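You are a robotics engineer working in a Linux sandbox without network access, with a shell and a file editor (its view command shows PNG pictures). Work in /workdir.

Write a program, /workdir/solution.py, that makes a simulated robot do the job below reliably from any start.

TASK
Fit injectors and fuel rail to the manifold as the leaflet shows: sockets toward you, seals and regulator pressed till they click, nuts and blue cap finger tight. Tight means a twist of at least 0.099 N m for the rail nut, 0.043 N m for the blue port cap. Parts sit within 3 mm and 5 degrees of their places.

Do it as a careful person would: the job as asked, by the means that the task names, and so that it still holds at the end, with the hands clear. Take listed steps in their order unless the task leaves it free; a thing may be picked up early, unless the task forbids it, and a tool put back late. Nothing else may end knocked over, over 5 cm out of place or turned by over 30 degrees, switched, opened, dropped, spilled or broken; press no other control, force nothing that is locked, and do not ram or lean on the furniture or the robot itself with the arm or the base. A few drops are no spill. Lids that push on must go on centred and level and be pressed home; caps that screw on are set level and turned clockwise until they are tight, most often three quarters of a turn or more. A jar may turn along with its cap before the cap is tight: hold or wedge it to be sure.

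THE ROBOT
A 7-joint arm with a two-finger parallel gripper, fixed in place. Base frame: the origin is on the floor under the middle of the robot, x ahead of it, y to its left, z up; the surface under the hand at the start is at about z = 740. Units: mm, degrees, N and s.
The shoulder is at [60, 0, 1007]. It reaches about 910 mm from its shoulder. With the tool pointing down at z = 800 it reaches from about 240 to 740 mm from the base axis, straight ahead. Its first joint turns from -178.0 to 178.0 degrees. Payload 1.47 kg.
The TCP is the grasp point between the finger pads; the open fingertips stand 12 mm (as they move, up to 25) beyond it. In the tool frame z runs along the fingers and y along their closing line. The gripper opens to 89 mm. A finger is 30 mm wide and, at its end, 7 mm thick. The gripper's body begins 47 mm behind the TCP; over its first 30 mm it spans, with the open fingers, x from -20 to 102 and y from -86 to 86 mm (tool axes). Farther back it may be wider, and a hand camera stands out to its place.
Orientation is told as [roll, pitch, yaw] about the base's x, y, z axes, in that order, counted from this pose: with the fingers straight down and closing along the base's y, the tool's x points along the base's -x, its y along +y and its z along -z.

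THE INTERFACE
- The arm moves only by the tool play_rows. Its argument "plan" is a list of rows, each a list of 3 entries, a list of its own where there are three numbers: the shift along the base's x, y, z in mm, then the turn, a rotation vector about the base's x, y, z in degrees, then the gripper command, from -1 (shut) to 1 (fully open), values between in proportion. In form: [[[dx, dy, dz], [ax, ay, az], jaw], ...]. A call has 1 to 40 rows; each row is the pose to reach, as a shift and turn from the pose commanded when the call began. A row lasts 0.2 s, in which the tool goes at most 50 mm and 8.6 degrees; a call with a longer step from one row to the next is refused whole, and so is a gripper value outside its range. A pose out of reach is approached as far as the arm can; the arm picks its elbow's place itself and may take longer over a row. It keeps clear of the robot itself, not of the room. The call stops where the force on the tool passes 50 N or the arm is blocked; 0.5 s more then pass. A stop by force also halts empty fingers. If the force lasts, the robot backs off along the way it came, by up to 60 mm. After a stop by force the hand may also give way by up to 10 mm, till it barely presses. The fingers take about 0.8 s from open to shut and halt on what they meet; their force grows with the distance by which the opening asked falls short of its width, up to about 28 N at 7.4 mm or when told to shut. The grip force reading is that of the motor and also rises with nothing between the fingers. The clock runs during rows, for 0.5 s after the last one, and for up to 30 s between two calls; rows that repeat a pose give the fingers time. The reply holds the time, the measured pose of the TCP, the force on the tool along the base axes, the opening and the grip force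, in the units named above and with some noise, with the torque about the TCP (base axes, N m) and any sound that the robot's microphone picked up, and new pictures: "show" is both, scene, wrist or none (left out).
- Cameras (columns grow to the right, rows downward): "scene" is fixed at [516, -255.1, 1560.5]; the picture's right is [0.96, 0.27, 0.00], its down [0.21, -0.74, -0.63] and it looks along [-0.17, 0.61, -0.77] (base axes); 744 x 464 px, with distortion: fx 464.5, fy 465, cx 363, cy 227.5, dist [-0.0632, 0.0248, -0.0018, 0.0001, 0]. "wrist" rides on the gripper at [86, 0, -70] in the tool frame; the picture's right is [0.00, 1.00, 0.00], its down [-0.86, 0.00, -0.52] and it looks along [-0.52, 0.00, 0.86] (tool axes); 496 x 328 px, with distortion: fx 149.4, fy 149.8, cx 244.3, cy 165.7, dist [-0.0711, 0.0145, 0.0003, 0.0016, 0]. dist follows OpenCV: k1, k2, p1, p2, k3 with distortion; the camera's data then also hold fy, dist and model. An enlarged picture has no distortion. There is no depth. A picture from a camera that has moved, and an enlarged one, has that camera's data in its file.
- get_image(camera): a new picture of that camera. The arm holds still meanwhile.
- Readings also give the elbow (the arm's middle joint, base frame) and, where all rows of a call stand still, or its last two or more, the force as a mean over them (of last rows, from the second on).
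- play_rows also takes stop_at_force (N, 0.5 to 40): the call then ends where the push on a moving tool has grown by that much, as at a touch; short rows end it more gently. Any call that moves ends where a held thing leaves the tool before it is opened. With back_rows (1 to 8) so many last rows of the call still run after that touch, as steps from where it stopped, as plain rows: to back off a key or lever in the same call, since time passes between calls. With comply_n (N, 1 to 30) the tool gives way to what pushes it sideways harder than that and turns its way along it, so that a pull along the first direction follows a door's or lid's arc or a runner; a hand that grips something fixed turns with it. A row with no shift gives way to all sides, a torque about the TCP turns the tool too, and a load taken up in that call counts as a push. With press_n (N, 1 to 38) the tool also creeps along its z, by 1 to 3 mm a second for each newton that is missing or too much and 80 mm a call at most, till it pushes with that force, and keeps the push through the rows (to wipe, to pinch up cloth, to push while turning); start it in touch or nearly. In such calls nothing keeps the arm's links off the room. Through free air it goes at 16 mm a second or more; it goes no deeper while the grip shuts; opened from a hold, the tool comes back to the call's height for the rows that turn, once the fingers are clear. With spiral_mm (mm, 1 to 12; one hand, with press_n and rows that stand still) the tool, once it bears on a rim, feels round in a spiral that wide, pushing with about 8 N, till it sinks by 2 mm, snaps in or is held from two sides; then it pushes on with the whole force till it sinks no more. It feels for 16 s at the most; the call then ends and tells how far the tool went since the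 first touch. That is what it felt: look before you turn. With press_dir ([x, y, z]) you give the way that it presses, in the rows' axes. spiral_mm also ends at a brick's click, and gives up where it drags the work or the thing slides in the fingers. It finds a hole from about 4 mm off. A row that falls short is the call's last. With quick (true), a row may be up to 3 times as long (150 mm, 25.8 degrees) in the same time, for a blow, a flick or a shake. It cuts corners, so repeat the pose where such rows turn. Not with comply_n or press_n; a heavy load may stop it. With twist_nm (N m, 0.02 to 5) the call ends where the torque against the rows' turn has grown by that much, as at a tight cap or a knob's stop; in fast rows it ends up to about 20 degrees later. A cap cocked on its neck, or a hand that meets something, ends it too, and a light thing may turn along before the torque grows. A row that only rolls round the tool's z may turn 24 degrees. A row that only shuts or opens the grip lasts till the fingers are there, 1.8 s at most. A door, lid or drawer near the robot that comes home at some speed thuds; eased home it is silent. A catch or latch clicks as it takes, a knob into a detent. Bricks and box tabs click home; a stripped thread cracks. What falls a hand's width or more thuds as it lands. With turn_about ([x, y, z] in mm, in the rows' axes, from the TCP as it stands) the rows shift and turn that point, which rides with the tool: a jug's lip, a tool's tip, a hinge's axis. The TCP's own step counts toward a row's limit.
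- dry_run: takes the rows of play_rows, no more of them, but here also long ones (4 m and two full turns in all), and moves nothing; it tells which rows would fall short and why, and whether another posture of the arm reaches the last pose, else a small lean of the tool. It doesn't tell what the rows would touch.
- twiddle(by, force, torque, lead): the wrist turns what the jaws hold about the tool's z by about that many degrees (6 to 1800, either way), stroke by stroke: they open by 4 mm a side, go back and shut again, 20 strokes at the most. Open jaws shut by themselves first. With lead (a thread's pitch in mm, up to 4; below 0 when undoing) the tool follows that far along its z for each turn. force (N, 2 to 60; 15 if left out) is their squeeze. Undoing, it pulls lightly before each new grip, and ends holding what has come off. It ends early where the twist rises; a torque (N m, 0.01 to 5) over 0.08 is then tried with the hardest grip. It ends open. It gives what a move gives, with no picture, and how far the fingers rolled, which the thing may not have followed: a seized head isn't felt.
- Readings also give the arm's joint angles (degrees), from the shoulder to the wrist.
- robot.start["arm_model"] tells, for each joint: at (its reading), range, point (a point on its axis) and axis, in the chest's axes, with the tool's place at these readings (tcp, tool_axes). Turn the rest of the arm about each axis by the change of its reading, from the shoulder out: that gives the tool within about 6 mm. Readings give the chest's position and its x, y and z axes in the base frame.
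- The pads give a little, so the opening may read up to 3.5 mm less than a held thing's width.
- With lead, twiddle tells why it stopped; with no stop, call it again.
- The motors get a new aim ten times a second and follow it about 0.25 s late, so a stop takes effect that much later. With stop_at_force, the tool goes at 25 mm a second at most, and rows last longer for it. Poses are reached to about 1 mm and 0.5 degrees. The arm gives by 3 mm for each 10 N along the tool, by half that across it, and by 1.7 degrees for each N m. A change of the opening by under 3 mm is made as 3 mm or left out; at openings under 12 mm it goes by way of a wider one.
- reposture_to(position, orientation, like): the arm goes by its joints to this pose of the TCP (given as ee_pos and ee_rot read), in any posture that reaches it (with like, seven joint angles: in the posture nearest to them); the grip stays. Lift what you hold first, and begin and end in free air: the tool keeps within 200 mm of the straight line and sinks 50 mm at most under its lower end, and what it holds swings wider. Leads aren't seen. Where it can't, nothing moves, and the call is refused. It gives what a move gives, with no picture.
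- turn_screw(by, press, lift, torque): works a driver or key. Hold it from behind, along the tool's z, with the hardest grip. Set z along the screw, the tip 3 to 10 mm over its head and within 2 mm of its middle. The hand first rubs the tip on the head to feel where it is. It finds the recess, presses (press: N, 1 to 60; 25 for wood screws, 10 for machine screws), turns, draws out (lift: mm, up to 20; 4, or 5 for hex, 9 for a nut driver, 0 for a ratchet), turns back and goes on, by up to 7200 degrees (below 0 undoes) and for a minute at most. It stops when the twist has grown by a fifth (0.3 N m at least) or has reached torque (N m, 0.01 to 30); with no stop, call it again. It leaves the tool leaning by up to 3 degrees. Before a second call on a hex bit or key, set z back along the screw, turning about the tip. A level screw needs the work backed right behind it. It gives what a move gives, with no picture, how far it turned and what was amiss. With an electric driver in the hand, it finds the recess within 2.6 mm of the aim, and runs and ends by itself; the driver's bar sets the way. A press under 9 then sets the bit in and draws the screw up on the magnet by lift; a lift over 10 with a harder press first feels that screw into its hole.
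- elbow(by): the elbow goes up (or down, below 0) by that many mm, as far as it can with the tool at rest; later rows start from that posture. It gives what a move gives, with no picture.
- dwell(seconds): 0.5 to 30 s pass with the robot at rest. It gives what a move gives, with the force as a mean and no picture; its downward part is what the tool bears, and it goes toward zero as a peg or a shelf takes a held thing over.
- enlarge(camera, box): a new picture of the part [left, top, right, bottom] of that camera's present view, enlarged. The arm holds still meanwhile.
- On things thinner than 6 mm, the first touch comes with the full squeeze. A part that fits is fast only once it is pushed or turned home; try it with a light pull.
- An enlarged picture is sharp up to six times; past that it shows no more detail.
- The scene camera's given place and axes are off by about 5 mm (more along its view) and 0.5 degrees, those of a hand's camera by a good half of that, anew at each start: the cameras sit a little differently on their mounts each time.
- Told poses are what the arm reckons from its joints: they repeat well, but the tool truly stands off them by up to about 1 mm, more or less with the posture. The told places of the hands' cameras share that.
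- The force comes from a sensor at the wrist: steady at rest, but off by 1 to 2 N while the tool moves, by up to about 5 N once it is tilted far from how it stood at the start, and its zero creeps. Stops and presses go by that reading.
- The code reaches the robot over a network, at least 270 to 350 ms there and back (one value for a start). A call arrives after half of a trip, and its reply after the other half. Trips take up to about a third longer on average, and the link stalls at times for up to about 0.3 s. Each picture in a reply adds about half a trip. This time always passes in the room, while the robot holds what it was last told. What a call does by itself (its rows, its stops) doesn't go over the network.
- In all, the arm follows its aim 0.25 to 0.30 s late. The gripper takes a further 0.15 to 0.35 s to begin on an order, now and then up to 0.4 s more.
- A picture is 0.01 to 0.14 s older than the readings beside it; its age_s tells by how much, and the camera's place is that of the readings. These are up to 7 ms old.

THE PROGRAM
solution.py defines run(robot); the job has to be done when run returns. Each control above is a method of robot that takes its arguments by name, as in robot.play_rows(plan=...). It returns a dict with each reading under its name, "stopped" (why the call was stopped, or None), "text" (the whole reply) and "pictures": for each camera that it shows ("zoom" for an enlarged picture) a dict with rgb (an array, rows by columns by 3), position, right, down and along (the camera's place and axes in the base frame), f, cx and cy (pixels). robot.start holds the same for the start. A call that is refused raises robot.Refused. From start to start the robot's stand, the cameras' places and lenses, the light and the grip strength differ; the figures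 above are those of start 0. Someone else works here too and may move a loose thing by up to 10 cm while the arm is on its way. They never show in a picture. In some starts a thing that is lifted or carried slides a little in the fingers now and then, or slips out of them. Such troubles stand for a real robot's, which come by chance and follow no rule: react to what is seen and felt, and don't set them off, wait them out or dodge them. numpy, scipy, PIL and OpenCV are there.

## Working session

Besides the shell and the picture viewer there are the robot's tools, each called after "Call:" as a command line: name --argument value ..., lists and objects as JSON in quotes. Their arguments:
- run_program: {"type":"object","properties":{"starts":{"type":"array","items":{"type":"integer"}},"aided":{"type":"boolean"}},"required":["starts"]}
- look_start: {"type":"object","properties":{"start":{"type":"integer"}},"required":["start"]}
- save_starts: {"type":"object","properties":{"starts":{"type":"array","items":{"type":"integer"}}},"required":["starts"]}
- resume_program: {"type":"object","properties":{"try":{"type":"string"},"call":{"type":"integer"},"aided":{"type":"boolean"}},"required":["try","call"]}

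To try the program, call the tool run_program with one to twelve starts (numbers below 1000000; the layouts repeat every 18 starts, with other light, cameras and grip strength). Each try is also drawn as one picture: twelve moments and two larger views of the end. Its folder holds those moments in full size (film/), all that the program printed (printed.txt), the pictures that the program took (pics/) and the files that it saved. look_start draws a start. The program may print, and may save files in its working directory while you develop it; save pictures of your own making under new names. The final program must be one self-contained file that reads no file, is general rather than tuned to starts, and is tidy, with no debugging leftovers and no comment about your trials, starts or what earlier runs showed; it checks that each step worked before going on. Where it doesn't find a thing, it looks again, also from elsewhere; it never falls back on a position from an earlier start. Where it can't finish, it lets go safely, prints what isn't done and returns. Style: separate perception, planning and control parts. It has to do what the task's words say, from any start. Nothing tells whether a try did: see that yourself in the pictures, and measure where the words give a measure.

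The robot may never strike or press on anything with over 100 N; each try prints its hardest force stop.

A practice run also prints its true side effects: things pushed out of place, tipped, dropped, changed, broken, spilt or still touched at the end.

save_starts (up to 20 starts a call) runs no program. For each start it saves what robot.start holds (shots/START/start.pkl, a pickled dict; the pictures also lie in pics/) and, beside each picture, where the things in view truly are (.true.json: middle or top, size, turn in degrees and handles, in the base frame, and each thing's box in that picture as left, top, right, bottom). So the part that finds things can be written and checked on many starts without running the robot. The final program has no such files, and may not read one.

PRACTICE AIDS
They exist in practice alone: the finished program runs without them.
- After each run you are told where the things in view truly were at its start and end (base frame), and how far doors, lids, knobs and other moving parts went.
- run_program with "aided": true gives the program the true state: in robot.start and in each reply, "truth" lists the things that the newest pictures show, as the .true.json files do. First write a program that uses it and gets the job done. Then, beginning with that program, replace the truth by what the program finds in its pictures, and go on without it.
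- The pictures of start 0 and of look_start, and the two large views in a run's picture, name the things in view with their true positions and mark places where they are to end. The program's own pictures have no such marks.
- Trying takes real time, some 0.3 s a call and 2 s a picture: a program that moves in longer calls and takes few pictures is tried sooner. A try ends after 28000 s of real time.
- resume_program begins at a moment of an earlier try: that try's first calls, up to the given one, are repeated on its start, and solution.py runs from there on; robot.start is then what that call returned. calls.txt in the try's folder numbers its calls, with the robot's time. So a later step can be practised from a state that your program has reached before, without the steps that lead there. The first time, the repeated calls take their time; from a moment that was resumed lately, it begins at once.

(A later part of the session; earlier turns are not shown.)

Call:
run_program --starts '[0,1,2,3,4,5,6,7,8,9]' --aided true

```text
start 0: the program ran to its end; ended at 331 s after 152 calls; force stops 1, the hardest at 89 N; side effects: none; picture: runs/016_start0/film.png
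truly, at the start (base frame, mm): yellow injector middle [233.0, 475.0, 790.0], turned -61.0 degrees; yellow injector middle [277.0, 499.0, 790.0], turned -61.0 degrees; yellow injector middle [321.0, 524.0, 790.0], turned -61.0 degrees; yellow injector middle [365.0, 548.0, 790.0], turned -61.0 degrees; rail spacer middle [553.0, 116.0, 769.0], turned -61.0 degrees; rail spacer middle [597.0, 140.0, 769.0], turned -61.0 degrees; red fuel rail middle [342.0, 233.0, 777.0], turned -61.0 degrees; black injector seal middle [267.0, 429.0, 760.0], turned -61.0 degrees; black injector seal middle [311.0, 453.0, 760.0], turned -61.0 degrees; black injector seal middle [354.0, 477.0, 760.0], turned -61.0 degrees; black injector seal middle [398.0, 501.0, 760.0], turned -61.0 degrees; rail nut middle [467.0, 66.0, 759.0], turned -61.0 degrees; rail nut middle [511.0, 90.0, 759.0], turned -61.0 degrees; pressure regulator middle [603.0, 78.0, 780.0], turned -61.0 degrees; blue port cap middle [522.0, 38.0, 761.0], turned -61.0 degrees
truly, at the end (base frame, mm): yellow injector middle [234.0, 475.0, 790.0], turned -61.0 degrees; yellow injector middle [277.0, 499.0, 790.0], turned -61.0 degrees; yellow injector middle [321.0, 524.0, 790.0], turned -61.0 degrees; rail spacer middle [554.0, 116.0, 769.0], turned -61.0 degrees; rail spacer middle [597.0, 140.0, 769.0], turned -61.0 degrees; red fuel rail middle [342.0, 233.0, 777.0], turned -61.0 degrees; black injector seal middle [391.0, 308.0, 818.0], turned -121.0 degrees; black injector seal middle [431.0, 235.0, 818.0], turned -165.0 degrees; black injector seal middle [350.0, 382.0, 818.0], turned -164.0 degrees; rail nut middle [467.0, 66.0, 759.0], turned -61.0 degrees; rail nut middle [511.0, 90.0, 759.0], turned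 -61.0 degrees; pressure regulator middle [603.0, 78.0, 780.0], turned -61.0 degrees; blue port cap middle [522.0, 38.0, 761.0], turned -61.0 degrees; inlet manifold middle [437.0, 286.0, 830.0], turned -61.0 degrees; fuel rail kit board middle [415.0, 274.0, 756.0], turned -61.0 degrees; fuel rail leaflet middle [644.0, 504.0, 873.0], turned -45.0 degrees
Not done: seal 3 does not click

start 1: the program ran to its end; ended at 598 s after 272 calls; force stops 0; side effects: none; picture: runs/016_start1/film.png
truly, at the start (base frame, mm): yellow injector middle [466.0, 136.0, 790.0], turned -106.0 degrees; yellow injector middle [514.0, 122.0, 790.0], turned -106.0 degrees; yellow injector middle [562.0, 108.0, 790.0], turned -106.0 degrees; yellow injector middle [610.0, 94.0, 790.0], turned -106.0 degrees; rail spacer middle [438.0, -344.0, 769.0], turned -106.0 degrees; rail spacer middle [486.0, -358.0, 769.0], turned -106.0 degrees; red fuel rail middle [371.0, -112.0, 777.0], turned -106.0 degrees; black injector seal middle [456.0, 79.0, 760.0], turned -106.0 degrees; black injector seal middle [504.0, 65.0, 760.0], turned -106.0 degrees; black injector seal middle [552.0, 51.0, 760.0], turned -106.0 degrees; black injector seal middle [601.0, 38.0, 760.0], turned -106.0 degrees; rail nut middle [342.0, -319.0, 759.0], turned -106.0 degrees; rail nut middle [390.0, -332.0, 759.0], turned -106.0 degrees; pressure regulator middle [447.0, -406.0, 780.0], turned -106.0 degrees; blue port cap middle [361.0, -377.0, 761.0], turned -106.0 degrees; inlet manifold middle [476.0, -142.0, 830.0], turned -106.0 degrees
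truly, at the end (base frame, mm): yellow injector middle [322.0, 193.0, 750.0], turned 32.0 degrees; yellow injector middle [584.0, 202.0, 750.0], turned -139.0 degrees; yellow injector middle [476.0, -11.0, 842.0], turned -106.0 degrees; yellow injector middle [452.0, -92.0, 842.0], turned -106.0 degrees; rail spacer middle [438.0, -344.0, 769.0], turned -106.0 degrees; rail spacer middle [486.0, -358.0, 769.0], turned -106.0 degrees; red fuel rail middle [371.0, -112.0, 777.0], turned -106.0 degrees; black injector seal middle [482.0, -13.0, 818.0], turned 164.0 degrees; black injector seal middle [459.0, -93.0, 818.0], turned 174.0 degrees; black injector seal middle [436.0, -174.0, 818.0], turned 149.0 degrees; black injector seal middle [412.0, -255.0, 818.0], turned 178.0 degrees; rail nut middle [342.0, -319.0, 759.0], turned -106.0 degrees; rail nut middle [390.0, -332.0, 759.0], turned -106.0 degrees; pressure regulator middle [447.0, -406.0, 780.0], turned -106.0 degrees; blue port cap middle [361.0, -377.0, 761.0], turned -106.0 degrees; inlet manifold middle [476.0, -142.0, 830.0], turned -106.0 degrees
Not done: no injector is found

start 2: the program ran to its end; ended at 1262 s after 450 calls; force stops 0; side effects: regulator is still touched; picture: runs/016_start2/film.png
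truly, at the start (base frame, mm): yellow injector middle [333.0, 475.0, 790.0], turned -61.0 degrees; yellow injector middle [377.0, 499.0, 790.0], turned -61.0 degrees; yellow injector middle [421.0, 524.0, 790.0], turned -61.0 degrees; yellow injector middle [465.0, 548.0, 790.0], turned -61.0 degrees; rail spacer middle [653.0, 116.0, 769.0], turned -61.0 degrees; rail spacer middle [697.0, 140.0, 769.0], turned -61.0 degrees; red fuel rail middle [442.0, 233.0, 777.0], turned -61.0 degrees; black injector seal middle [367.0, 429.0, 760.0], turned -61.0 degrees; black injector seal middle [411.0, 453.0, 760.0], turned -61.0 degrees; black injector seal middle [454.0, 477.0, 760.0], turned -61.0 degrees; black injector seal middle [498.0, 501.0, 760.0], turned -61.0 degrees; rail nut middle [567.0, 66.0, 759.0], turned -61.0 degrees; rail nut middle [611.0, 90.0, 759.0], turned -61.0 degrees; pressure regulator middle [703.0, 78.0, 780.0], turned -61.0 degrees; blue port cap middle [622.0, 38.0, 761.0], turned -61.0 degrees; inlet manifold middle [537.0, 286.0, 830.0], turned -61.0 degrees
truly, at the end (base frame, mm): yellow injector middle [444.0, 378.0, 842.0], turned -61.0 degrees; yellow injector middle [485.0, 305.0, 842.0], turned -62.0 degrees; yellow injector middle [525.0, 231.0, 842.0], turned -61.0 degrees; yellow injector middle [566.0, 158.0, 842.0], turned -61.0 degrees; rail spacer middle [493.0, 358.0, 875.0], turned 75.0 degrees; rail spacer middle [575.0, 211.0, 875.0], turned -16.0 degrees; red fuel rail middle [521.0, 277.0, 886.0], turned -61.0 degrees; black injector seal middle [450.0, 382.0, 818.0], turned -151.0 degrees; black injector seal middle [490.0, 308.0, 818.0], turned -136.0 degrees; black injector seal middle [531.0, 235.0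, 818.0], turned -166.0 degrees; black injector seal middle [572.0, 161.0, 818.0], turned -136.0 degrees; rail nut middle [493.0, 357.0, 900.0], turned -68.0 degrees; rail nut middle [574.0, 210.0, 900.0], turned 49.0 degrees; pressure regulator middle [577.0, 152.0, 926.0], turned -46.0 degrees; blue port cap middle [622.0, 38.0, 761.0], turned -61.0 degrees; inlet manifold middle [537.0, 286.0, 830.0], turned -61.0 degrees
Not done: regulator does not go in: [-0.47  0.15  3.57]

start 3: the program ran to its end; ended at 394 s after 194 calls; force stops 0; side effects: yellow injector is still touched; picture: runs/016_start3/film.png
truly, at the start (base frame, mm): yellow injector middle [333.0, 525.0, 790.0], turned -61.0 degrees; yellow injector middle [377.0, 549.0, 790.0], turned -61.0 degrees; yellow injector middle [421.0, 574.0, 790.0], turned -61.0 degrees; yellow injector middle [465.0, 598.0, 790.0], turned -61.0 degrees; rail spacer middle [653.0, 166.0, 769.0], turned -61.0 degrees; rail spacer middle [697.0, 190.0, 769.0], turned -61.0 degrees; red fuel rail middle [441.0, 283.0, 777.0], turned -61.0 degrees; black injector seal middle [367.0, 479.0, 760.0], turned -61.0 degrees; black injector seal middle [411.0, 503.0, 760.0], turned -61.0 degrees; black injector seal middle [454.0, 527.0, 760.0], turned -61.0 degrees; black injector seal middle [498.0, 551.0, 760.0], turned -61.0 degrees; rail nut middle [567.0, 116.0, 759.0], turned -61.0 degrees; rail nut middle [611.0, 140.0, 759.0], turned -61.0 degrees; pressure regulator middle [703.0, 128.0, 780.0], turned -61.0 degrees; blue port cap middle [622.0, 88.0, 761.0], turned -61.0 degrees; inlet manifold middle [537.0, 336.0, 830.0], turned -61.0 degrees
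truly, at the end (base frame, mm): yellow injector middle [444.0, 429.0, 842.0], turned -61.0 degrees; yellow injector middle [377.0, 550.0, 790.0], turned -61.0 degrees; yellow injector middle [421.0, 574.0, 790.0], turned -61.0 degrees; yellow injector middle [465.0, 598.0, 790.0], turned -61.0 degrees; rail spacer middle [654.0, 166.0, 769.0], turned -61.0 degrees; rail spacer middle [697.0, 190.0, 769.0], turned -61.0 degrees; red fuel rail middle [442.0, 283.0, 777.0], turned -61.0 degrees; black injector seal middle [450.0, 432.0, 818.0], turned -151.0 degrees; black injector seal middle [490.0, 358.0, 818.0], turned -136.0 degrees; black injector seal middle [531.0, 285.0, 818.0], turned -166.0 degrees; black injector seal middle [572.0, 211.0, 818.0], turned -121.0 degrees; rail nut middle [567.0, 116.0, 759.0], turned -61.0 degrees; rail nut middle [611.0, 140.0, 759.0], turned -61.0 degrees; pressure regulator middle [703.0, 128.0, 780.0], turned -61.0 degrees; blue port cap middle [622.0, 89.0, 761.0], turned -61.0 degrees; inlet manifold middle [537.0, 336.0, 830.0], turned -61.0 degrees
Not done: injector 1 does not go in: [-0.05  0.1  -0.99]

start 4: the program ran to its end; ended at 48 s after 30 calls; force stops 0; side effects: none; picture: runs/016_start4/film.png
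truly, at the start (base frame, mm): yellow injector middle [283.0, 475.0, 790.0], turned -61.0 degrees; yellow injector middle [327.0, 499.0, 790.0], turned -61.0 degrees; yellow injector middle [371.0, 524.0, 790.0], turned -61.0 degrees; yellow injector middle [415.0, 548.0, 790.0], turned -61.0 degrees; rail spacer middle [603.0, 116.0, 769.0], turned -61.0 degrees; rail spacer middle [647.0, 140.0, 769.0], turned -61.0 degrees; red fuel rail middle [392.0, 233.0, 777.0], turned -61.0 degrees; black injector seal middle [317.0, 429.0, 760.0], turned -61.0 degrees; black injector seal middle [361.0, 453.0, 760.0], turned -61.0 degrees; black injector seal middle [404.0, 477.0, 760.0], turned -61.0 degrees; black injector seal middle [448.0, 501.0, 760.0], turned -61.0 degrees; rail nut middle [517.0, 66.0, 759.0], turned -61.0 degrees; rail nut middle [561.0, 90.0, 759.0], turned -61.0 degrees; pressure regulator middle [653.0, 78.0, 780.0], turned -61.0 degrees; blue port cap middle [572.0, 38.0, 761.0], turned -61.0 degrees; inlet manifold middle [487.0, 286.0, 830.0], turned -61.0 degrees
truly, at the end (base frame, mm): yellow injector middle [283.0, 475.0, 790.0], turned -61.0 degrees; yellow injector middle [327.0, 499.0, 790.0], turned -61.0 degrees; rail spacer middle [603.0, 116.0, 769.0], turned -61.0 degrees; rail spacer middle [647.0, 140.0, 769.0], turned -61.0 degrees; red fuel rail middle [392.0, 233.0, 777.0], turned -61.0 degrees; black injector seal middle [317.0, 429.0, 760.0], turned -61.0 degrees; black injector seal middle [361.0, 453.0, 760.0], turned -61.0 degrees; black injector seal middle [404.0, 477.0, 760.0], turned -61.0 degrees; rail nut middle [517.0, 66.0, 759.0], turned -61.0 degrees; rail nut middle [561.0, 90.0, 759.0], turned -61.0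 degrees; pressure regulator middle [653.0, 78.0, 780.0], turned -61.0 degrees; blue port cap middle [572.0, 38.0, 761.0], turned -61.0 degrees; inlet manifold middle [487.0, 286.0, 830.0], turned -61.0 degrees; fuel rail kit board middle [465.0, 274.0, 756.0], turned -61.0 degrees; fuel rail leaflet middle [694.0, 504.0, 873.0], turned -45.0 degrees
Not done: the seat is not seen clearly enough to calibrate the camera

start 5: the program ran to its end; ended at 395 s after 195 calls; force stops 0; side effects: yellow injector is still touched; picture: runs/016_start5/film.png
truly, at the start (base frame, mm): yellow injector middle [234.0, 575.0, 790.0], turned -61.0 degrees; yellow injector middle [277.0, 599.0, 790.0], turned -61.0 degrees; yellow injector middle [321.0, 624.0, 790.0], turned -61.0 degrees; yellow injector middle [365.0, 648.0, 790.0], turned -61.0 degrees; rail spacer middle [554.0, 216.0, 769.0], turned -61.0 degrees; rail spacer middle [597.0, 240.0, 769.0], turned -61.0 degrees; red fuel rail middle [342.0, 333.0, 777.0], turned -61.0 degrees; black injector seal middle [267.0, 529.0, 760.0], turned -61.0 degrees; black injector seal middle [311.0, 553.0, 760.0], turned -61.0 degrees; black injector seal middle [354.0, 577.0, 760.0], turned -61.0 degrees; black injector seal middle [398.0, 601.0, 760.0], turned -61.0 degrees; rail nut middle [467.0, 166.0, 759.0], turned -61.0 degrees; rail nut middle [511.0, 190.0, 759.0], turned -61.0 degrees; pressure regulator middle [603.0, 178.0, 780.0], turned -61.0 degrees; blue port cap middle [522.0, 138.0, 761.0], turned -61.0 degrees; inlet manifold middle [437.0, 386.0, 830.0], turned -61.0 degrees
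truly, at the end (base frame, mm): yellow injector middle [344.0, 479.0, 842.0], turned -61.0 degrees; yellow injector middle [277.0, 599.0, 790.0], turned -61.0 degrees; yellow injector middle [321.0, 624.0, 790.0], turned -61.0 degrees; yellow injector middle [365.0, 648.0, 790.0], turned -61.0 degrees; rail spacer middle [554.0, 216.0, 769.0], turned -61.0 degrees; rail spacer middle [597.0, 240.0, 769.0], turned -61.0 degrees; red fuel rail middle [342.0, 333.0, 777.0], turned -61.0 degrees; black injector seal middle [350.0, 482.0, 818.0], turned -151.0 degrees; black injector seal middle [391.0, 408.0, 818.0], turned -137.0 degrees; black injector seal middle [431.0, 335.0, 818.0], turned -166.0 degrees; black injector seal middle [472.0, 261.0, 818.0], turned -136.0 degrees; rail nut middle [467.0, 166.0, 759.0], turned -61.0 degrees; rail nut middle [511.0, 190.0, 759.0], turned -61.0 degrees; pressure regulator middle [603.0, 178.0, 780.0], turned -61.0 degrees; blue port cap middle [522.0, 138.0, 761.0], turned -61.0 degrees; inlet manifold middle [437.0, 386.0, 830.0], turned -61.0 degrees
Not done: injector 1 does not go in: [ 0.45  0.15 -0.06]

start 6: the program ran to its end; ended at 334 s after 154 calls; force stops 0; side effects: injector seal is still touched; picture: runs/016_start6/film.png
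truly, at the start (base frame, mm): yellow injector middle [334.0, 575.0, 790.0], turned -61.0 degrees; yellow injector middle [377.0, 599.0, 790.0], turned -61.0 degrees; yellow injector middle [421.0, 624.0, 790.0], turned -61.0 degrees; yellow injector middle [465.0, 648.0, 790.0], turned -61.0 degrees; rail spacer middle [654.0, 216.0, 769.0], turned -61.0 degrees; rail spacer middle [697.0, 240.0, 769.0], turned -61.0 degrees; red fuel rail middle [442.0, 333.0, 777.0], turned -61.0 degrees; black injector seal middle [367.0, 529.0, 760.0], turned -61.0 degrees; black injector seal middle [411.0, 553.0, 760.0], turned -61.0 degrees; black injector seal middle [454.0, 577.0, 760.0], turned -61.0 degrees; black injector seal middle [498.0, 601.0, 760.0], turned -61.0 degrees; rail nut middle [567.0, 166.0, 759.0], turned -61.0 degrees; rail nut middle [611.0, 190.0, 759.0], turned -61.0 degrees; pressure regulator middle [703.0, 178.0, 780.0], turned -61.0 degrees; blue port cap middle [622.0, 138.0, 761.0], turned -61.0 degrees
truly, at the end (base frame, mm): rail spacer middle [654.0, 216.0, 769.0], turned -61.0 degrees; rail spacer middle [697.0, 240.0, 769.0], turned -61.0 degrees; red fuel rail middle [442.0, 333.0, 777.0], turned -61.0 degrees; black injector seal middle [491.0, 408.0, 818.0], turned -137.0 degrees; black injector seal middle [531.0, 335.0, 818.0], turned -166.0 degrees; black injector seal middle [572.0, 261.0, 819.0], turned -91.0 degrees; rail nut middle [567.0, 166.0, 759.0], turned -61.0 degrees; rail nut middle [611.0, 190.0, 759.0], turned -61.0 degrees; pressure regulator middle [703.0, 178.0, 780.0], turned -61.0 degrees; blue port cap middle [622.0, 138.0, 761.0], turned -61.0 degrees; inlet manifold middle [537.0, 386.0, 830.0],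 turned -61.0 degrees; fuel rail kit board middle [515.0, 374.0, 756.0], turned -61.0 degrees; fuel rail leaflet middle [744.0, 604.0, 873.0], turned -45.0 degrees; blue work t-shirt middle [936.0, 138.0, 779.0], its own corners (two of the hem, then the upper outer ends) [[812.0, 93.0, 742.0], [888.0, 123.0, 742.0], [969.0, 77.0, 741.0], [798.0, 180.0, 741.0]], the middle of its top edge [1036.0, 206.0, 742.0], 14% lying open
Not done: seal 4 is not felt in its place

start 7: the program ran to its end; ended at 633 s after 301 calls; force stops 1, the hardest at 50 N; side effects: rail spacer is still touched; picture: runs/016_start7/film.png
truly, at the start (base frame, mm): yellow injector middle [233.0, 475.0, 790.0], turned -61.0 degrees; yellow injector middle [277.0, 499.0, 790.0], turned -61.0 degrees; yellow injector middle [321.0, 524.0, 790.0], turned -61.0 degrees; yellow injector middle [365.0, 548.0, 790.0], turned -61.0 degrees; rail spacer middle [553.0, 116.0, 769.0], turned -61.0 degrees; rail spacer middle [597.0, 140.0, 769.0], turned -61.0 degrees; red fuel rail middle [342.0, 233.0, 777.0], turned -61.0 degrees; black injector seal middle [267.0, 429.0, 760.0], turned -61.0 degrees; black injector seal middle [311.0, 453.0, 760.0], turned -61.0 degrees; black injector seal middle [354.0, 477.0, 760.0], turned -61.0 degrees; black injector seal middle [398.0, 501.0, 760.0], turned -61.0 degrees; rail nut middle [467.0, 66.0, 759.0], turned -61.0 degrees; rail nut middle [511.0, 90.0, 759.0], turned -61.0 degrees; pressure regulator middle [603.0, 78.0, 780.0], turned -61.0 degrees; blue port cap middle [522.0, 38.0, 761.0], turned -61.0 degrees; inlet manifold middle [437.0, 286.0, 830.0], turned -61.0 degrees
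truly, at the end (base frame, mm): yellow injector middle [344.0, 379.0, 842.0], turned -61.0 degrees; yellow injector middle [385.0, 305.0, 842.0], turned -62.0 degrees; yellow injector middle [425.0, 232.0, 842.0], turned -61.0 degrees; yellow injector middle [466.0, 158.0, 842.0], turned -61.0 degrees; rail spacer middle [394.0, 357.0, 875.0], turned 48.0 degrees; rail spacer middle [597.0, 140.0, 769.0], turned -61.0 degrees; red fuel rail middle [342.0, 233.0, 777.0], turned -61.0 degrees; black injector seal middle [350.0, 382.0, 818.0], turned -151.0 degrees; black injector seal middle [390.0, 308.0, 818.0], turned -141.0 degrees; black injector seal middle [431.0, 235.0, 818.0], turned -161.0 degrees; black injector seal middle [472.0, 161.0, 818.0], turned -136.0 degrees; rail nut middle [467.0, 66.0, 759.0], turned -61.0 degrees; rail nut middle [511.0, 90.0, 759.0], turned -61.0 degrees; pressure regulator middle [603.0, 78.0, 780.0], turned -61.0 degrees; blue port cap middle [522.0, 38.0, 761.0], turned -61.0 degrees; inlet manifold middle [437.0, 286.0, 830.0], turned -61.0 degrees
Not done: spacer 1 does not go in: [ 0.27  0.59 -0.61]

start 8: the program ran to its end; ended at 530 s after 261 calls; force stops 0; side effects: yellow injector is still touched; picture: runs/016_start8/film.png
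truly, at the start (base frame, mm): yellow injector middle [466.0, 136.0, 790.0], turned -106.0 degrees; yellow injector middle [514.0, 122.0, 790.0], turned -106.0 degrees; yellow injector middle [562.0, 108.0, 790.0], turned -106.0 degrees; yellow injector middle [610.0, 94.0, 790.0], turned -106.0 degrees; rail spacer middle [438.0, -344.0, 769.0], turned -106.0 degrees; rail spacer middle [486.0, -358.0, 769.0], turned -106.0 degrees; red fuel rail middle [371.0, -112.0, 777.0], turned -106.0 degrees; black injector seal middle [456.0, 79.0, 760.0], turned -106.0 degrees; black injector seal middle [504.0, 65.0, 760.0], turned -106.0 degrees; black injector seal middle [552.0, 51.0, 760.0], turned -106.0 degrees; black injector seal middle [601.0, 37.0, 760.0], turned -106.0 degrees; rail nut middle [342.0, -319.0, 759.0], turned -106.0 degrees; rail nut middle [390.0, -333.0, 759.0], turned -106.0 degrees; pressure regulator middle [446.0, -406.0, 780.0], turned -106.0 degrees; blue port cap middle [361.0, -377.0, 761.0], turned -106.0 degrees
truly, at the end (base frame, mm): yellow injector middle [476.0, -11.0, 842.0], turned -106.0 degrees; yellow injector middle [452.0, -91.0, 842.0], turned -106.0 degrees; yellow injector middle [429.0, -172.0, 842.0], turned -106.0 degrees; yellow injector middle [406.0, -254.0, 855.0], turned -106.0 degrees; rail spacer middle [438.0, -345.0, 769.0], turned -106.0 degrees; rail spacer middle [486.0, -358.0, 769.0], turned -106.0 degrees; red fuel rail middle [371.0, -112.0, 777.0], turned -106.0 degrees; black injector seal middle [482.0, -13.0, 818.0], turned 171.0 degrees; black injector seal middle [459.0, -93.0, 818.0], turned -175.0 degrees; black injector seal middle [436.0, -174.0, 818.0], turned 150.0 degrees; black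 injector seal middle [412.0, -255.0, 818.0], turned 178.0 degrees; rail nut middle [342.0, -319.0, 759.0], turned -106.0 degrees; rail nut middle [390.0, -333.0, 759.0], turned -106.0 degrees; pressure regulator middle [446.0, -406.0, 780.0], turned -106.0 degrees; blue port cap middle [361.0, -377.0, 761.0], turned -106.0 degrees; inlet manifold middle [476.0, -142.0, 830.0], turned -106.0 degrees
Not done: injector 4 does not go in: [ 0.38 -0.1  13.12]

start 9: the program ran to its end; ended at 629 s after 310 calls; force stops 0; side effects: rail spacer is still touched; picture: runs/016_start9/film.png
truly, at the start (base frame, mm): yellow injector middle [333.0, 475.0, 790.0], turned -61.0 degrees; yellow injector middle [377.0, 499.0, 790.0], turned -61.0 degrees; yellow injector middle [421.0, 524.0, 790.0], turned -61.0 degrees; yellow injector middle [465.0, 548.0, 790.0], turned -61.0 degrees; rail spacer middle [653.0, 116.0, 769.0], turned -61.0 degrees; rail spacer middle [697.0, 140.0, 769.0], turned -61.0 degrees; red fuel rail middle [441.0, 233.0, 777.0], turned -61.0 degrees; black injector seal middle [367.0, 429.0, 760.0], turned -61.0 degrees; black injector seal middle [411.0, 453.0, 760.0], turned -61.0 degrees; black injector seal middle [454.0, 477.0, 760.0], turned -61.0 degrees; black injector seal middle [498.0, 501.0, 760.0], turned -61.0 degrees; rail nut middle [567.0, 66.0, 759.0], turned -61.0 degrees; rail nut middle [611.0, 90.0, 759.0], turned -61.0 degrees; pressure regulator middle [703.0, 78.0, 780.0], turned -61.0 degrees; blue port cap middle [622.0, 38.0, 761.0], turned -61.0 degrees; inlet manifold middle [537.0, 286.0, 830.0], turned -61.0 degrees
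truly, at the end (base frame, mm): yellow injector middle [444.0, 379.0, 842.0], turned -61.0 degrees; yellow injector middle [485.0, 305.0, 842.0], turned -60.0 degrees; yellow injector middle [525.0, 232.0, 842.0], turned -61.0 degrees; yellow injector middle [566.0, 158.0, 842.0], turned -61.0 degrees; rail spacer middle [493.0, 357.0, 875.0], turned 59.0 degrees; rail spacer middle [575.0, 211.0, 919.0], turned -16.0 degrees; red fuel rail middle [442.0, 233.0, 777.0], turned -61.0 degrees; black injector seal middle [450.0, 382.0, 818.0], turned -151.0 degrees; black injector seal middle [490.0, 308.0, 818.0], turned -136.0 degrees; black injector seal middle [531.0, 235.0, 818.0], turned -166.0 degrees; black injector seal middle [572.0, 161.0, 818.0], turned -136.0 degrees; rail nut middle [567.0, 66.0, 759.0], turned -61.0 degrees; rail nut middle [611.0, 90.0, 759.0], turned -61.0 degrees; pressure regulator middle [703.0, 78.0, 780.0], turned -61.0 degrees; blue port cap middle [622.0, 38.0, 761.0], turned -61.0 degrees; inlet manifold middle [537.0, 286.0, 830.0], turned -61.0 degrees
Not done: spacer 2 does not go in: [-0.21 -0.19 43.52]
```

```bash
cd /workdir
for s in 0 1 3 4 6; do echo "== $s"; grep -E "RAISED|!!|survey" runs/016_start$s/trace.txt | grep -v "heard: snap" | cut -c1-210; done
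```

```text
== 0
[36 63s] survey () -> (rai,inj,inj,inj,inj,reg,spa,spa,sea,nut,nut)
[48 104s]  !! play_rows [] stopped in row 1: the held thing left the tool; the commanded pose is now the measured one
[75 158s] pick_up (seal 2) RAISED Mishap no seal is found
[82 172s]  survey () -> (rai,inj,inj,inj,inj,reg,spa,spa,nut,nut)
[82 172s] pick_up (seal 2) RAISED Mishap no seal is found
[89 195s]  survey () -> (rai,inj,inj,inj,inj,reg,spa,spa,sea,sea,sea,nut,nut)
[150 330s] press_home (seal 3,P[42.03  0.09 57.53]h-0.0l0.0) RAISED Mishap seal 3 does not click
== 1
[36 60s] survey () -> (rai,inj,inj,inj,inj,reg,spa,spa,sea,sea,sea,sea,blu,nut,nut)
[175 363s]  !! play_rows [] stopped in row 4: the held thing left the tool; the commanded pose is now the measured one
[175 363s] set_in (injector 1,P[-125.96    0.12   54.18]h-0.0l0.0) RAISED Mishap a move was stopped: stopped in row 4: the held thing left the tool; the commanded pose is now the me
[182 377s]  survey () -> (rai,inj,inj,inj,reg,spa,spa,blu,nut,nut)
[192 407s]  !! play_rows [] stopped in row 5: the held thing left the tool; the commanded pose is now the measured one
[192 407s] set_in (injector 1,P[-125.96    0.12   54.18]h-0.0l0.0) RAISED Mishap a move was stopped: stopped in row 5: the held thing left the tool; the commanded pose is now the me
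[199 420s]  survey () -> (rai,inj,inj,reg,spa,spa,blu,nut,nut)
[212 455s] set_in (injector 1,P[-125.96    0.12   54.18]h-0.0l0.0) RAISED Mishap injector 1 does not go in: [-0.24  0.03 11.8 ]
[249 522s] pick_up (injector 3) RAISED Mishap no injector is found
[256 534s]  survey () -> (rai,reg,spa,spa,blu,nut,nut,nut)
[256 534s] pick_up (injector 3) RAISED Mishap no injector is found
[263 560s]  survey () -> (rai,reg,spa,spa,blu,nut,nut)
[263 560s] pick_up (injector 3) RAISED Mishap no injector is found
[270 585s]  survey () -> (rai,reg,spa,spa,blu,nut,nut)
[270 585s] pick_up (injector 3) RAISED Mishap no injector is found
== 3
[34 58s] survey () -> (rai,inj,inj,inj,inj,reg,spa,spa,sea,sea,sea,sea,blu,nut,nut)
[177 367s] set_in (injector 1,P[-125.86    0.55   54.94]h0.0l0.0) RAISED Mishap injector 1 does not go in: [-0.13  0.19 12.53]
[182 375s] set_in (injector 1,P[-125.86    0.55   54.94]h0.0l0.0) RAISED Mishap injector 1 does not go in: [ 0.43 -0.07 12.13]
[187 384s] set_in (injector 1,P[-125.86    0.55   54.94]h0.0l0.0) RAISED Mishap injector 1 does not go in: [ 0.05 -0.08 -0.99]
[192 393s] set_in (injector 1,P[-125.86    0.55   54.94]h0.0l0.0) RAISED Mishap injector 1 does not go in: [-0.05  0.1  -0.99]
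== 4
[28 46s] calibrate () RAISED Mishap the seat is not seen clearly enough to calibrate the camera
== 6
[34 62s] survey () -> (rai,inj,inj,inj,inj,reg,spa,spa,sea,sea,sea,sea,blu,nut,nut)
[152 333s] press_home (seal 4,P[126.29  -0.12  58.36]h-0.0l0.0) RAISED Mishap seal 4 is not felt in its place
```

```bash
cd /workdir; for s in 0 1 2 3 5 6 7 8 9; do echo "== $s"; grep -E "check_load" runs/016_start$s/trace.txt | sed 's/.*-> //' | tr -d '()' | sed 's/  */ /g' | tr '\n' ';' | cut -c1-900; echo; done
```

```text
== 0
[-3.42 -0.29 4.14],[ 0.01 -2.08 -0. ],18.80;[-1.01 -0.1 1.12],[-0. -0.2 -0. ],18.80;[-2.72 -0.27 2.57],[-0. -1.45 -0. ],19.20;

== 1
[0.06 0.02 0.35],[0. 0.41 0. ],20.80;[-0.22 0.15 0.62],[ 0. -0.14 -0. ],21.30;[0.04 0.12 0.28],[ 0. 0.04 -0. ],21.30;[ 0.03 0.21 -0. ],[-0. 0.14 -0. ],21.90;[ 0.13 0.11 -0.55],[ 0. -0.03 0. ],20.50;[ 0.07 0.09 -0.61],[ 0. -0.08 0. ],20.50;[-0.45 0.26 0.41],[-0. -0.15 0. ],20.50;

== 2
[0.68 0.42 0.24],[0. 0.21 0. ],21.30;[ 0.41 0.65 -0.13],[-0. 0.02 -0. ],22.00;[ 0.96 0.44 -0.15],[0. 0.23 0. ],22.00;[0.21 0.52 0.47],[-0. -0.24 -0. ],21.70;[-0.83 0.5 0.02],[-0. -0.2 0. ],20.50;[-0.55 0.53 -0.02],[ 0. -0.21 0. ],20.50;[-0.54 0.52 -0.04],[ 0. -0.2 0. ],20.50;[-0.48 0.5 0.09],[ 0. -0.28 0. ],20.50;[-0.38 0.5 0.06],[ 0. -0.23 0. ],20.50;[-0.62 0.54 0.07],[-0. -0.25 -0. ],20.50;[-0.48 0.35 0.12],[-0. -0.17 -0. ],20.50;[-1.27 0.56 0.64],[ 0. -0.34 0. ],17.50;[-0.36 0.47 0.09],[-0. -0.24 0. ],17.10;[-0.32 0.47 0.1 ],[-0. -0.27 0. ],17.10;[-0.5 0.38 -6.16],[ 0.04 -10.65 0.02],20.10;[ 1.46 0.46 -0.88],[ 0.01 2.05 -0. ],13.30;[ 1.22 0.53 -0.98],[-0. 2.2 0. ],12.90;[ 0.02 0.57 -0.08],[-0. 0.07 -0. ],36.10;[ 0.06 0.56 -0.06],[-0. 0.13 -0. ],36.10;[-0.08 0.51 -0.14],[-0. 0.04 -0. ],36.10;

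== 3
[ 0.02 -0.05 -0.65],[-0. 0.29 -0. ],20.70;[-0.75 -0.77 0.24],[-0. -0.23 0. ],21.20;[-0.92 -0.03 0.07],[ 0. -0.06 0. ],21.20;[ 0.09 -0.89 0.35],[0. 0.15 0. ],21.20;[-0.2 -0.19 0.82],[ 0. -0.13 0. ],20.40;[-0.16 -0.2 0.82],[ 0. -0.1 0. ],20.40;[ 1.23 -0.11 4.31],[-0. 1.91 -0. ],20.40;[-0.29 0.01 -0.1 ],[ 0. -0.18 0. ],20.40;

== 5
[-0.61 0.1 0.55],[ 0. 0.32 -0. ],20.60;[-0.09 0.07 -0.12],[-0. 0.02 -0. ],22.00;[-0.5 0.03 0.79],[-0. 0.06 -0. ],21.30;[-0.83 0.02 -0.04],[ 0. -0.05 0. ],21.70;[-0.01 0.02 0.16],[-0. 0.18 0. ],20.30;[-0.17 -0.12 0.11],[ 0. -0.02 -0. ],20.30;[-0.09 -0.14 0.13],[-0. 0.05 0. ],20.30;[-0.14 -0.13 0.16],[-0. 0.07 0. ],20.30;

== 6
[0.07 0.14 0.72],[0. 0.35 0. ],20.40;[0.37 0.13 0.37],[-0. 0.19 0. ],22.10;[ 0.23 0.08 -0.18],[-0. 0.28 0. ],22.10;[-0.17 0.33 0.57],[-0. 0.08 -0. ],21.20;

== 7
[-0. 0.19 0.23],[0. 0.04 0. ],21.30;[0.15 0.06 1.04],[-0. -0.23 -0. ],22.10;[0.41 0.13 1.21],[0. 0.78 0. ],22.10;[0.24 0.14 0.5 ],[ 0. 0.03 -0. ],22.10;[0.12 0.16 0.3 ],[-0. -0.25 0. ],22.10;[ 0.22 -0.13 -0.05],[-0. 0.06 0. ],20.30;[ 0.16 0.04 -0.26],[ 0. -0.06 -0. ],20.30;[ 0.15 -0.1 -0.22],[ 0. -0.04 -0. ],20.30;[ 0.12 -0.12 -0.15],[ 0. -0.03 -0. ],20.30;[-0.06 0.06 0.74],[ 0. 0. -0.],20.30;[-0.47 0.05 0.27],[ 0. -0.25 -0. ],20.30;[0.88 0.04 2.41],[-0. 1.08 0. ],20.30;[-0.06 -0.13 0.15],[-0. 0.11 0. ],20.30;[-0.87 0.11 0.56],[ 0. -0.32 -0. ],17.90;[-0.94 0.08 0.08],[ 0. -0.15 -0. ],17.70;[-0.93 0.06 0.07],[ 0. -0.2 -0. ],17.70;[-1.04 0.26 0.08],[ 0. -0.26 -0. ],17.70;

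== 8
[0.03 0.37 0.26],[ 0. 0.3 -0. ],20.80;[0.07 0.22 0.61],[-0. -0.37 -0. ],21.10;[0.05 0.22 2.07],[-0. 0.11 -0. ],21.10;[-0.23 0.52 0.62],[-0. -0.4 0. ],21.10;[1. 0.09 3.22],[-0. 1.89 0. ],20.50;[-0.29 0.27 -0.14],[-0. -0.06 0. ],20.50;[-0.23 0.42 0.15],[-0. 0.14 -0. ],20.50;[-0.25 0.33 0.96],[ 0. 0.1 -0. ],20.50;[-0.26 0.32 0.93],[ 0. 0.08 -0. ],20.50;[-0.32 0.34 0.89],[ 0. 0.02 -0. ],20.50;[-0.22 0.37 0.98],[ 0. 0.1 -0. ],20.50;

== 9
[-0.27 0.12 0.27],[0. 0.33 0. ],20.80;[-0.34 -0.29 0.12],[-0. 0.03 0. ],19.20;[-0.27 0.04 0.46],[-0. -0.16 0. ],21.20;[-0.44 0.23 0.32],[ 0. -0.17 0. ],21.20;[-0.18 0.11 0.87],[-0. 0.24 -0. ],20.40;[ 0.13 0.11 -0.07],[0. 0.15 0. ],20.80;[-0.02 0.1 -0.09],[-0. -0.07 -0. ],20.80;[0.11 0.17 0.17],[-0. 0.19 -0. ],20.40;[0.02 0.22 0.44],[-0. 0.26 -0. ],20.40;[-0.42 0.17 0.38],[-0. -0.11 0. ],18.00;[ 0.36 0.18 -0.19],[-0. -0.17 -0. ],17.20;[ 0.23 0.05 -0.26],[-0. -0.28 -0. ],17.20;[ 0.26 -0. -0.3 ],[-0. -0.33 -0. ],17.20;[ 0.27 0.04 -0.06],[-0. -0.38 -0. ],17.20;
```

```bash
cd /workdir; for s in 2 5 7 8 9; do echo "== $s"; grep -E "RAISED|!!|survey" runs/016_start$s/trace.txt | grep -v "heard: snap" | cut -c1-170; done; echo; sed -n '/measure_slot (rail/,$p' runs/016_start2/trace.txt | grep -v RAISED | cut -c1-200
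```

```text
== 2
[34 59s] survey () -> (rai,inj,inj,inj,inj,reg,spa,spa,sea,sea,sea,sea,blu,nut,nut)
[198 415s] set_in (injector 2,P[-42.14   0.46  54.09]h-0.0l0.0) RAISED Mishap injector 2 does not go in: [-0.03  0.05 -0.54]
[203 425s] set_in (injector 2,P[-42.14   0.46  54.09]h-0.0l0.0) RAISED Mishap injector 2 does not go in: [ 0.07  0.35 -0.54]
[208 434s] set_in (injector 2,P[-42.14   0.46  54.09]h-0.0l0.0) RAISED Mishap injector 2 does not go in: [ 0.07 -0.01 -0.39]
[302 638s] set_in (spacer 2,P[ 83.98  26.16 105.54]h-0.0l0.0) RAISED Mishap spacer 2 does not go in: [0.56 0.52 0.23]
[353 751s] pick_up (nut 1) RAISED Mishap the fingers missed the nut
[360 766s]  survey () -> (inj,blu,nut,nut)
[379 967s]  !! twiddle [] the twist at the wrist rose to the torque asked for
[408 1180s]  !! twiddle [] the twist at the wrist rose to the torque asked for
[418 1195s] pick_up (regulator) RAISED Mishap no regulator is found
[425 1208s]  survey () -> (reg,blu)
[438 1245s] set_in (regulator,P[136.15   0.05 141.87]h-0.0l0.0) RAISED Mishap regulator does not go in: [0.15 0.67 0.37]
[443 1253s] set_in (regulator,P[136.15   0.05 141.87]h-0.0l0.0) RAISED Mishap regulator does not go in: [-0.05  0.47  4.57]
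[448 1261s] set_in (regulator,P[136.15   0.05 141.87]h-0.0l0.0) RAISED Mishap regulator does not go in: [-0.47  0.15  3.57]
== 5
[36 60s] survey () -> (rai,inj,inj,inj,inj,reg,spa,spa,sea,sea,sea,sea,blu,nut,nut)
[178 367s] set_in (injector 1,P[-125.8    -0.2    53.61]h-0.0l0.0) RAISED Mishap injector 1 does not go in: [-0.06  0.07 -0.26]
[183 375s] set_in (injector 1,P[-125.8    -0.2    53.61]h-0.0l0.0) RAISED Mishap injector 1 does not go in: [-0.06 -0.08 11.84]
[188 384s] set_in (injector 1,P[-125.8    -0.2    53.61]h-0.0l0.0) RAISED Mishap injector 1 does not go in: [-0.1   0.16  0.14]
[193 394s] set_in (injector 1,P[-125.8    -0.2    53.61]h-0.0l0.0) RAISED Mishap injector 1 does not go in: [ 0.45  0.15 -0.06]
== 7
[36 62s] survey () -> (rai,inj,inj,inj,inj,reg,spa,spa,sea,sea,sea,sea,blu,nut,nut)
[82 180s] set_in (seal 2,P[-41.87   0.27  58.35]h0.0l0.0) RAISED Mishap seal 2 does not go in: [-0.56  0.32  1.66]
[175 371s] set_in (injector 1,P[-126.01    0.42   54.65]h0.0l0.0) RAISED Mishap injector 1 does not go in: [ 0.01  0.03 11.87]
[180 379s] set_in (injector 1,P[-126.01    0.42   54.65]h0.0l0.0) RAISED Mishap injector 1 does not go in: [ 0.01  0.37 12.47]
[185 387s] set_in (injector 1,P[-126.01    0.42   54.65]h0.0l0.0) RAISED Mishap injector 1 does not go in: [ 0.29 -0.16 12.57]
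[256 528s] set_in (injector 4,P[125.95   0.28  54.55]h0.0l0.0) RAISED Mishap injector 4 does not go in: [ 0.11 -0.05 12.05]
[284 592s] set_in (spacer 1,P[-84.11  26.5  106.74]h0.0l0.0) RAISED Mishap spacer 1 does not go in: [ 0.59  0.3  -0.76]
[289 606s] set_in (spacer 1,P[-84.11  26.5  106.74]h0.0l0.0) RAISED Mishap spacer 1 does not go in: [ 0.14  0.41 -0.96]
[294 619s] set_in (spacer 1,P[-84.11  26.5  106.74]h0.0l0.0) RAISED Mishap spacer 1 does not go in: [ 0.21  0.25 -0.66]
[299 631s] set_in (spacer 1,P[-84.11  26.5  106.74]h0.0l0.0) RAISED Mishap spacer 1 does not go in: [ 0.27  0.59 -0.61]
== 8
[36 61s] survey () -> (rai,inj,inj,inj,inj,reg,spa,spa,sea,sea,sea,sea,blu,nut,nut)
[244 505s] set_in (injector 4,P[125.93   0.06  54.34]h-0.0l0.0) RAISED Mishap injector 4 does not go in: [-0.04  0.16 12.68]
[249 513s] set_in (injector 4,P[125.93   0.06  54.34]h-0.0l0.0) RAISED Mishap injector 4 does not go in: [ 0.26  0.06 12.48]
[254 521s] set_in (injector 4,P[125.93   0.06  54.34]h-0.0l0.0) RAISED Mishap injector 4 does not go in: [-0.03 -0.01 12.67]
[259 529s] set_in (injector 4,P[125.93   0.06  54.34]h-0.0l0.0) RAISED Mishap injector 4 does not go in: [ 0.38 -0.1  13.12]
== 9
[36 60s] survey () -> (rai,inj,inj,inj,inj,reg,spa,spa,sea,sea,sea,sea,blu,nut,nut)
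[199 404s] set_in (injector 2,P[-41.79   0.28  53.92]h-0.0l0.0) RAISED Mishap injector 2 does not go in: [ 0.11 -0.28 12.4 ]
[293 603s] set_in (spacer 2,P[ 84.47  26.16 106.35]h-0.0l0.0) RAISED Mishap spacer 2 does not go in: [ 0.2   0.32 -0.69]
[298 612s] set_in (spacer 2,P[ 84.47  26.16 106.35]h-0.0l0.0) RAISED Mishap spacer 2 does not go in: [ 0.17  0.01 43.37]
[303 620s] set_in (spacer 2,P[ 84.47  26.16 106.35]h-0.0l0.0) RAISED Mishap spacer 2 does not go in: [ 0.25  0.21 43.02]
[308 628s] set_in (spacer 2,P[ 84.47  26.16 106.35]h-0.0l0.0) RAISED Mishap spacer 2 does not go in: [-0.21 -0.19 43.52]

[321 674s] measure_slot (rail) -> P[ -0.     0.42 108.86]h-0.0l0.0
[326 683s]  examine (railP[  0.25 -90.96   0.  ]h0.1l0.0,ndarray) -> S(P[ -0.18 -90.8   -0.25]h0.0l0.0,0.67,#96)
[330 699s] pick_up (rail) -> P[-0.42  0.   36.05]h-179.8l0.1
[332 702s]   look_at_load (P[-0.42  0.   36.05]h-179.8l0.1) -> S(P[-0.93  0.38 29.89]h-179.7l10.6,0.33,#98)
[332 702s]  check_load () -> ([-0.5   0.38 -6.16],[  0.04 -10.65   0.02],20.10)
[334 708s] set_in (rail,P[ -0.     0.42 108.86]h-0.0l0.0) -> [ 0.01 -0.27  0.19]
[340 719s]  examine (railP[ -0.     0.42 108.86]h-0.0l0.0,ndarray) -> S(P[  0.25   0.62 108.41]h0.1l0.5,0.62,#99)
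[340 719s] inspect (rail,P[ -0.     0.42 108.86]h-0.0l0.0) -> ([ 0.25  0.2  -0.46],0.46,0.11,0.62)
[344 729s] measure_slot (nut 1) -> P[-83.8   26.48 140.9 ]h-0.0l0.0
[349 740s]  examine (nutP[207.23 -49.79   0.  ]h-0.5l0.0,ndarray) -> S(P[207.14 -50.24   0.26]h-0.5l0.0,0.77,#103)
[360 766s]  survey () -> (inj,blu,nut,nut)
[360 766s] recover () -> None
[364 780s]  examine (nutP[257.81 -56.18   0.  ]h44.6l0.0,ndarray) -> S(P[257.66 -56.34  -0.36]h61.3l0.0,0.65,#108)
[368 791s] pick_up (nut 1) -> P[-0.2   0.   28.42]h89.8l0.2
[370 796s]   look_at_load (P[-0.2   0.   28.42]h89.8l0.2) -> S(P[ 1.26  0.46 27.54]h89.8l2.2,0.66,#110)
[370 796s]  check_load () -> ([ 1.46  0.46 -0.88],[ 0.01  2.05 -0.  ],13.30)
[372 800s] set_in (nut 1,P[-83.8   26.48 140.9 ]h-0.0l0.0) -> [0.52 0.64 0.94]
[379 967s]  !! twiddle [] the twist at the wrist rose to the torque asked for
[379 967s] screw_home (nut 1,P[-83.8   26.48 140.9 ]h-0.0l0.0) -> (2161.00,[ 0.02  0.34 -0.26])
[385 976s]  examine (nutP[-83.8   26.48 140.9 ]h-0.0l0.0,ndarray) -> S(P[-83.76  26.43 140.72]h-4.4l1.8,0.60,#111)
[385 976s] inspect (nut 1,P[-83.8   26.48 140.9 ]h-0.0l0.0) -> ([ 0.04 -0.05 -0.18],1.77,-4.40,0.60)
[389 983s] measure_slot (nut 2) -> P[ 84.03  26.33 140.84]h-0.0l0.0
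[393 992s]  examine (nutP[206.82   0.12   0.  ]h72.1l0.0,ndarray) -> S(P[206.93  -0.34   0.  ]h120.0l0.0,0.57,#115)
[397 1002s] pick_up (nut 2) -> P[ 0.36  0.   28.45]h90.1l0.2
[399 1009s]   look_at_load (P[ 0.36  0.   28.45]h90.1l0.2) -> S(P[ 1.58  0.53 27.47]h90.1l2.4,0.70,#117)
[399 1009s]  check_load () -> ([ 1.22  0.53 -0.98],[-0.   2.2  0. ],12.90)
[401 1013s] set_in (nut 2,P[ 84.03  26.33 140.84]h-0.0l0.0) -> [0.64 0.38 1.1 ]
[408 1180s]  !! twiddle [] the twist at the wrist rose to the torque asked for
[408 1180s] screw_home (nut 2,P[ 84.03  26.33 140.84]h-0.0l0.0) -> (2161.00,[-0.36  0.08  0.  ])
[414 1188s]  examine (nutP[ 84.03  26.33 140.84]h-0.0l0.0,ndarray) -> S(P[ 84.13  26.22 140.95]h46.4l1.3,0.49,#118)
[414 1188s] inspect (nut 2,P[ 84.03  26.33 140.84]h-0.0l0.0) -> ([ 0.1  -0.12  0.1 ],1.26,46.36,0.49)
[418 1195s] measure_slot (regulator) -> P[136.15   0.05 141.87]h-0.0l0.0
[425 1208s]  survey () -> (reg,blu)
[425 1208s] recover () -> None
[430 1225s]  examine (regulatorP[261.94  74.6    2.  ]h-0.0l0.0,ndarray) -> S(P[261.96  75.13   1.79]h-0.0l0.0,0.78,#125)
[434 1236s] pick_up (regulator) -> P[ 0.03  0.   46.46]h90.3l0.2
[436 1240s]   look_at_load (P[ 0.03  0.   46.46]h90.3l0.2) -> S(P[ 0.04  0.57 46.38]h90.3l0.1,0.80,#127)
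[436 1240s]  check_load () -> ([ 0.02  0.57 -0.08],[-0.    0.07 -0.  ],36.10)
[439 1246s] recover () -> None
[441 1249s]   look_at_load (P[ 0.03  0.   46.46]h90.3l0.2) -> S(P[ 0.08  0.56 46.4 ]h90.3l0.1,0.81,#128)
[441 1249s]  check_load () -> ([ 0.06  0.56 -0.06],[-0.    0.13 -0.  ],36.10)
[444 1255s] recover () -> None
[446 1257s]   look_at_load (P[ 0.03  0.   46.46]h90.3l0.2) -> S(P[-0.05  0.51 46.32]h90.3l0.2,0.79,#129)
[446 1257s]  check_load () -> ([-0.08  0.51 -0.14],[-0.    0.04 -0.  ],36.10)
[450 1261s] real 1958 s
```

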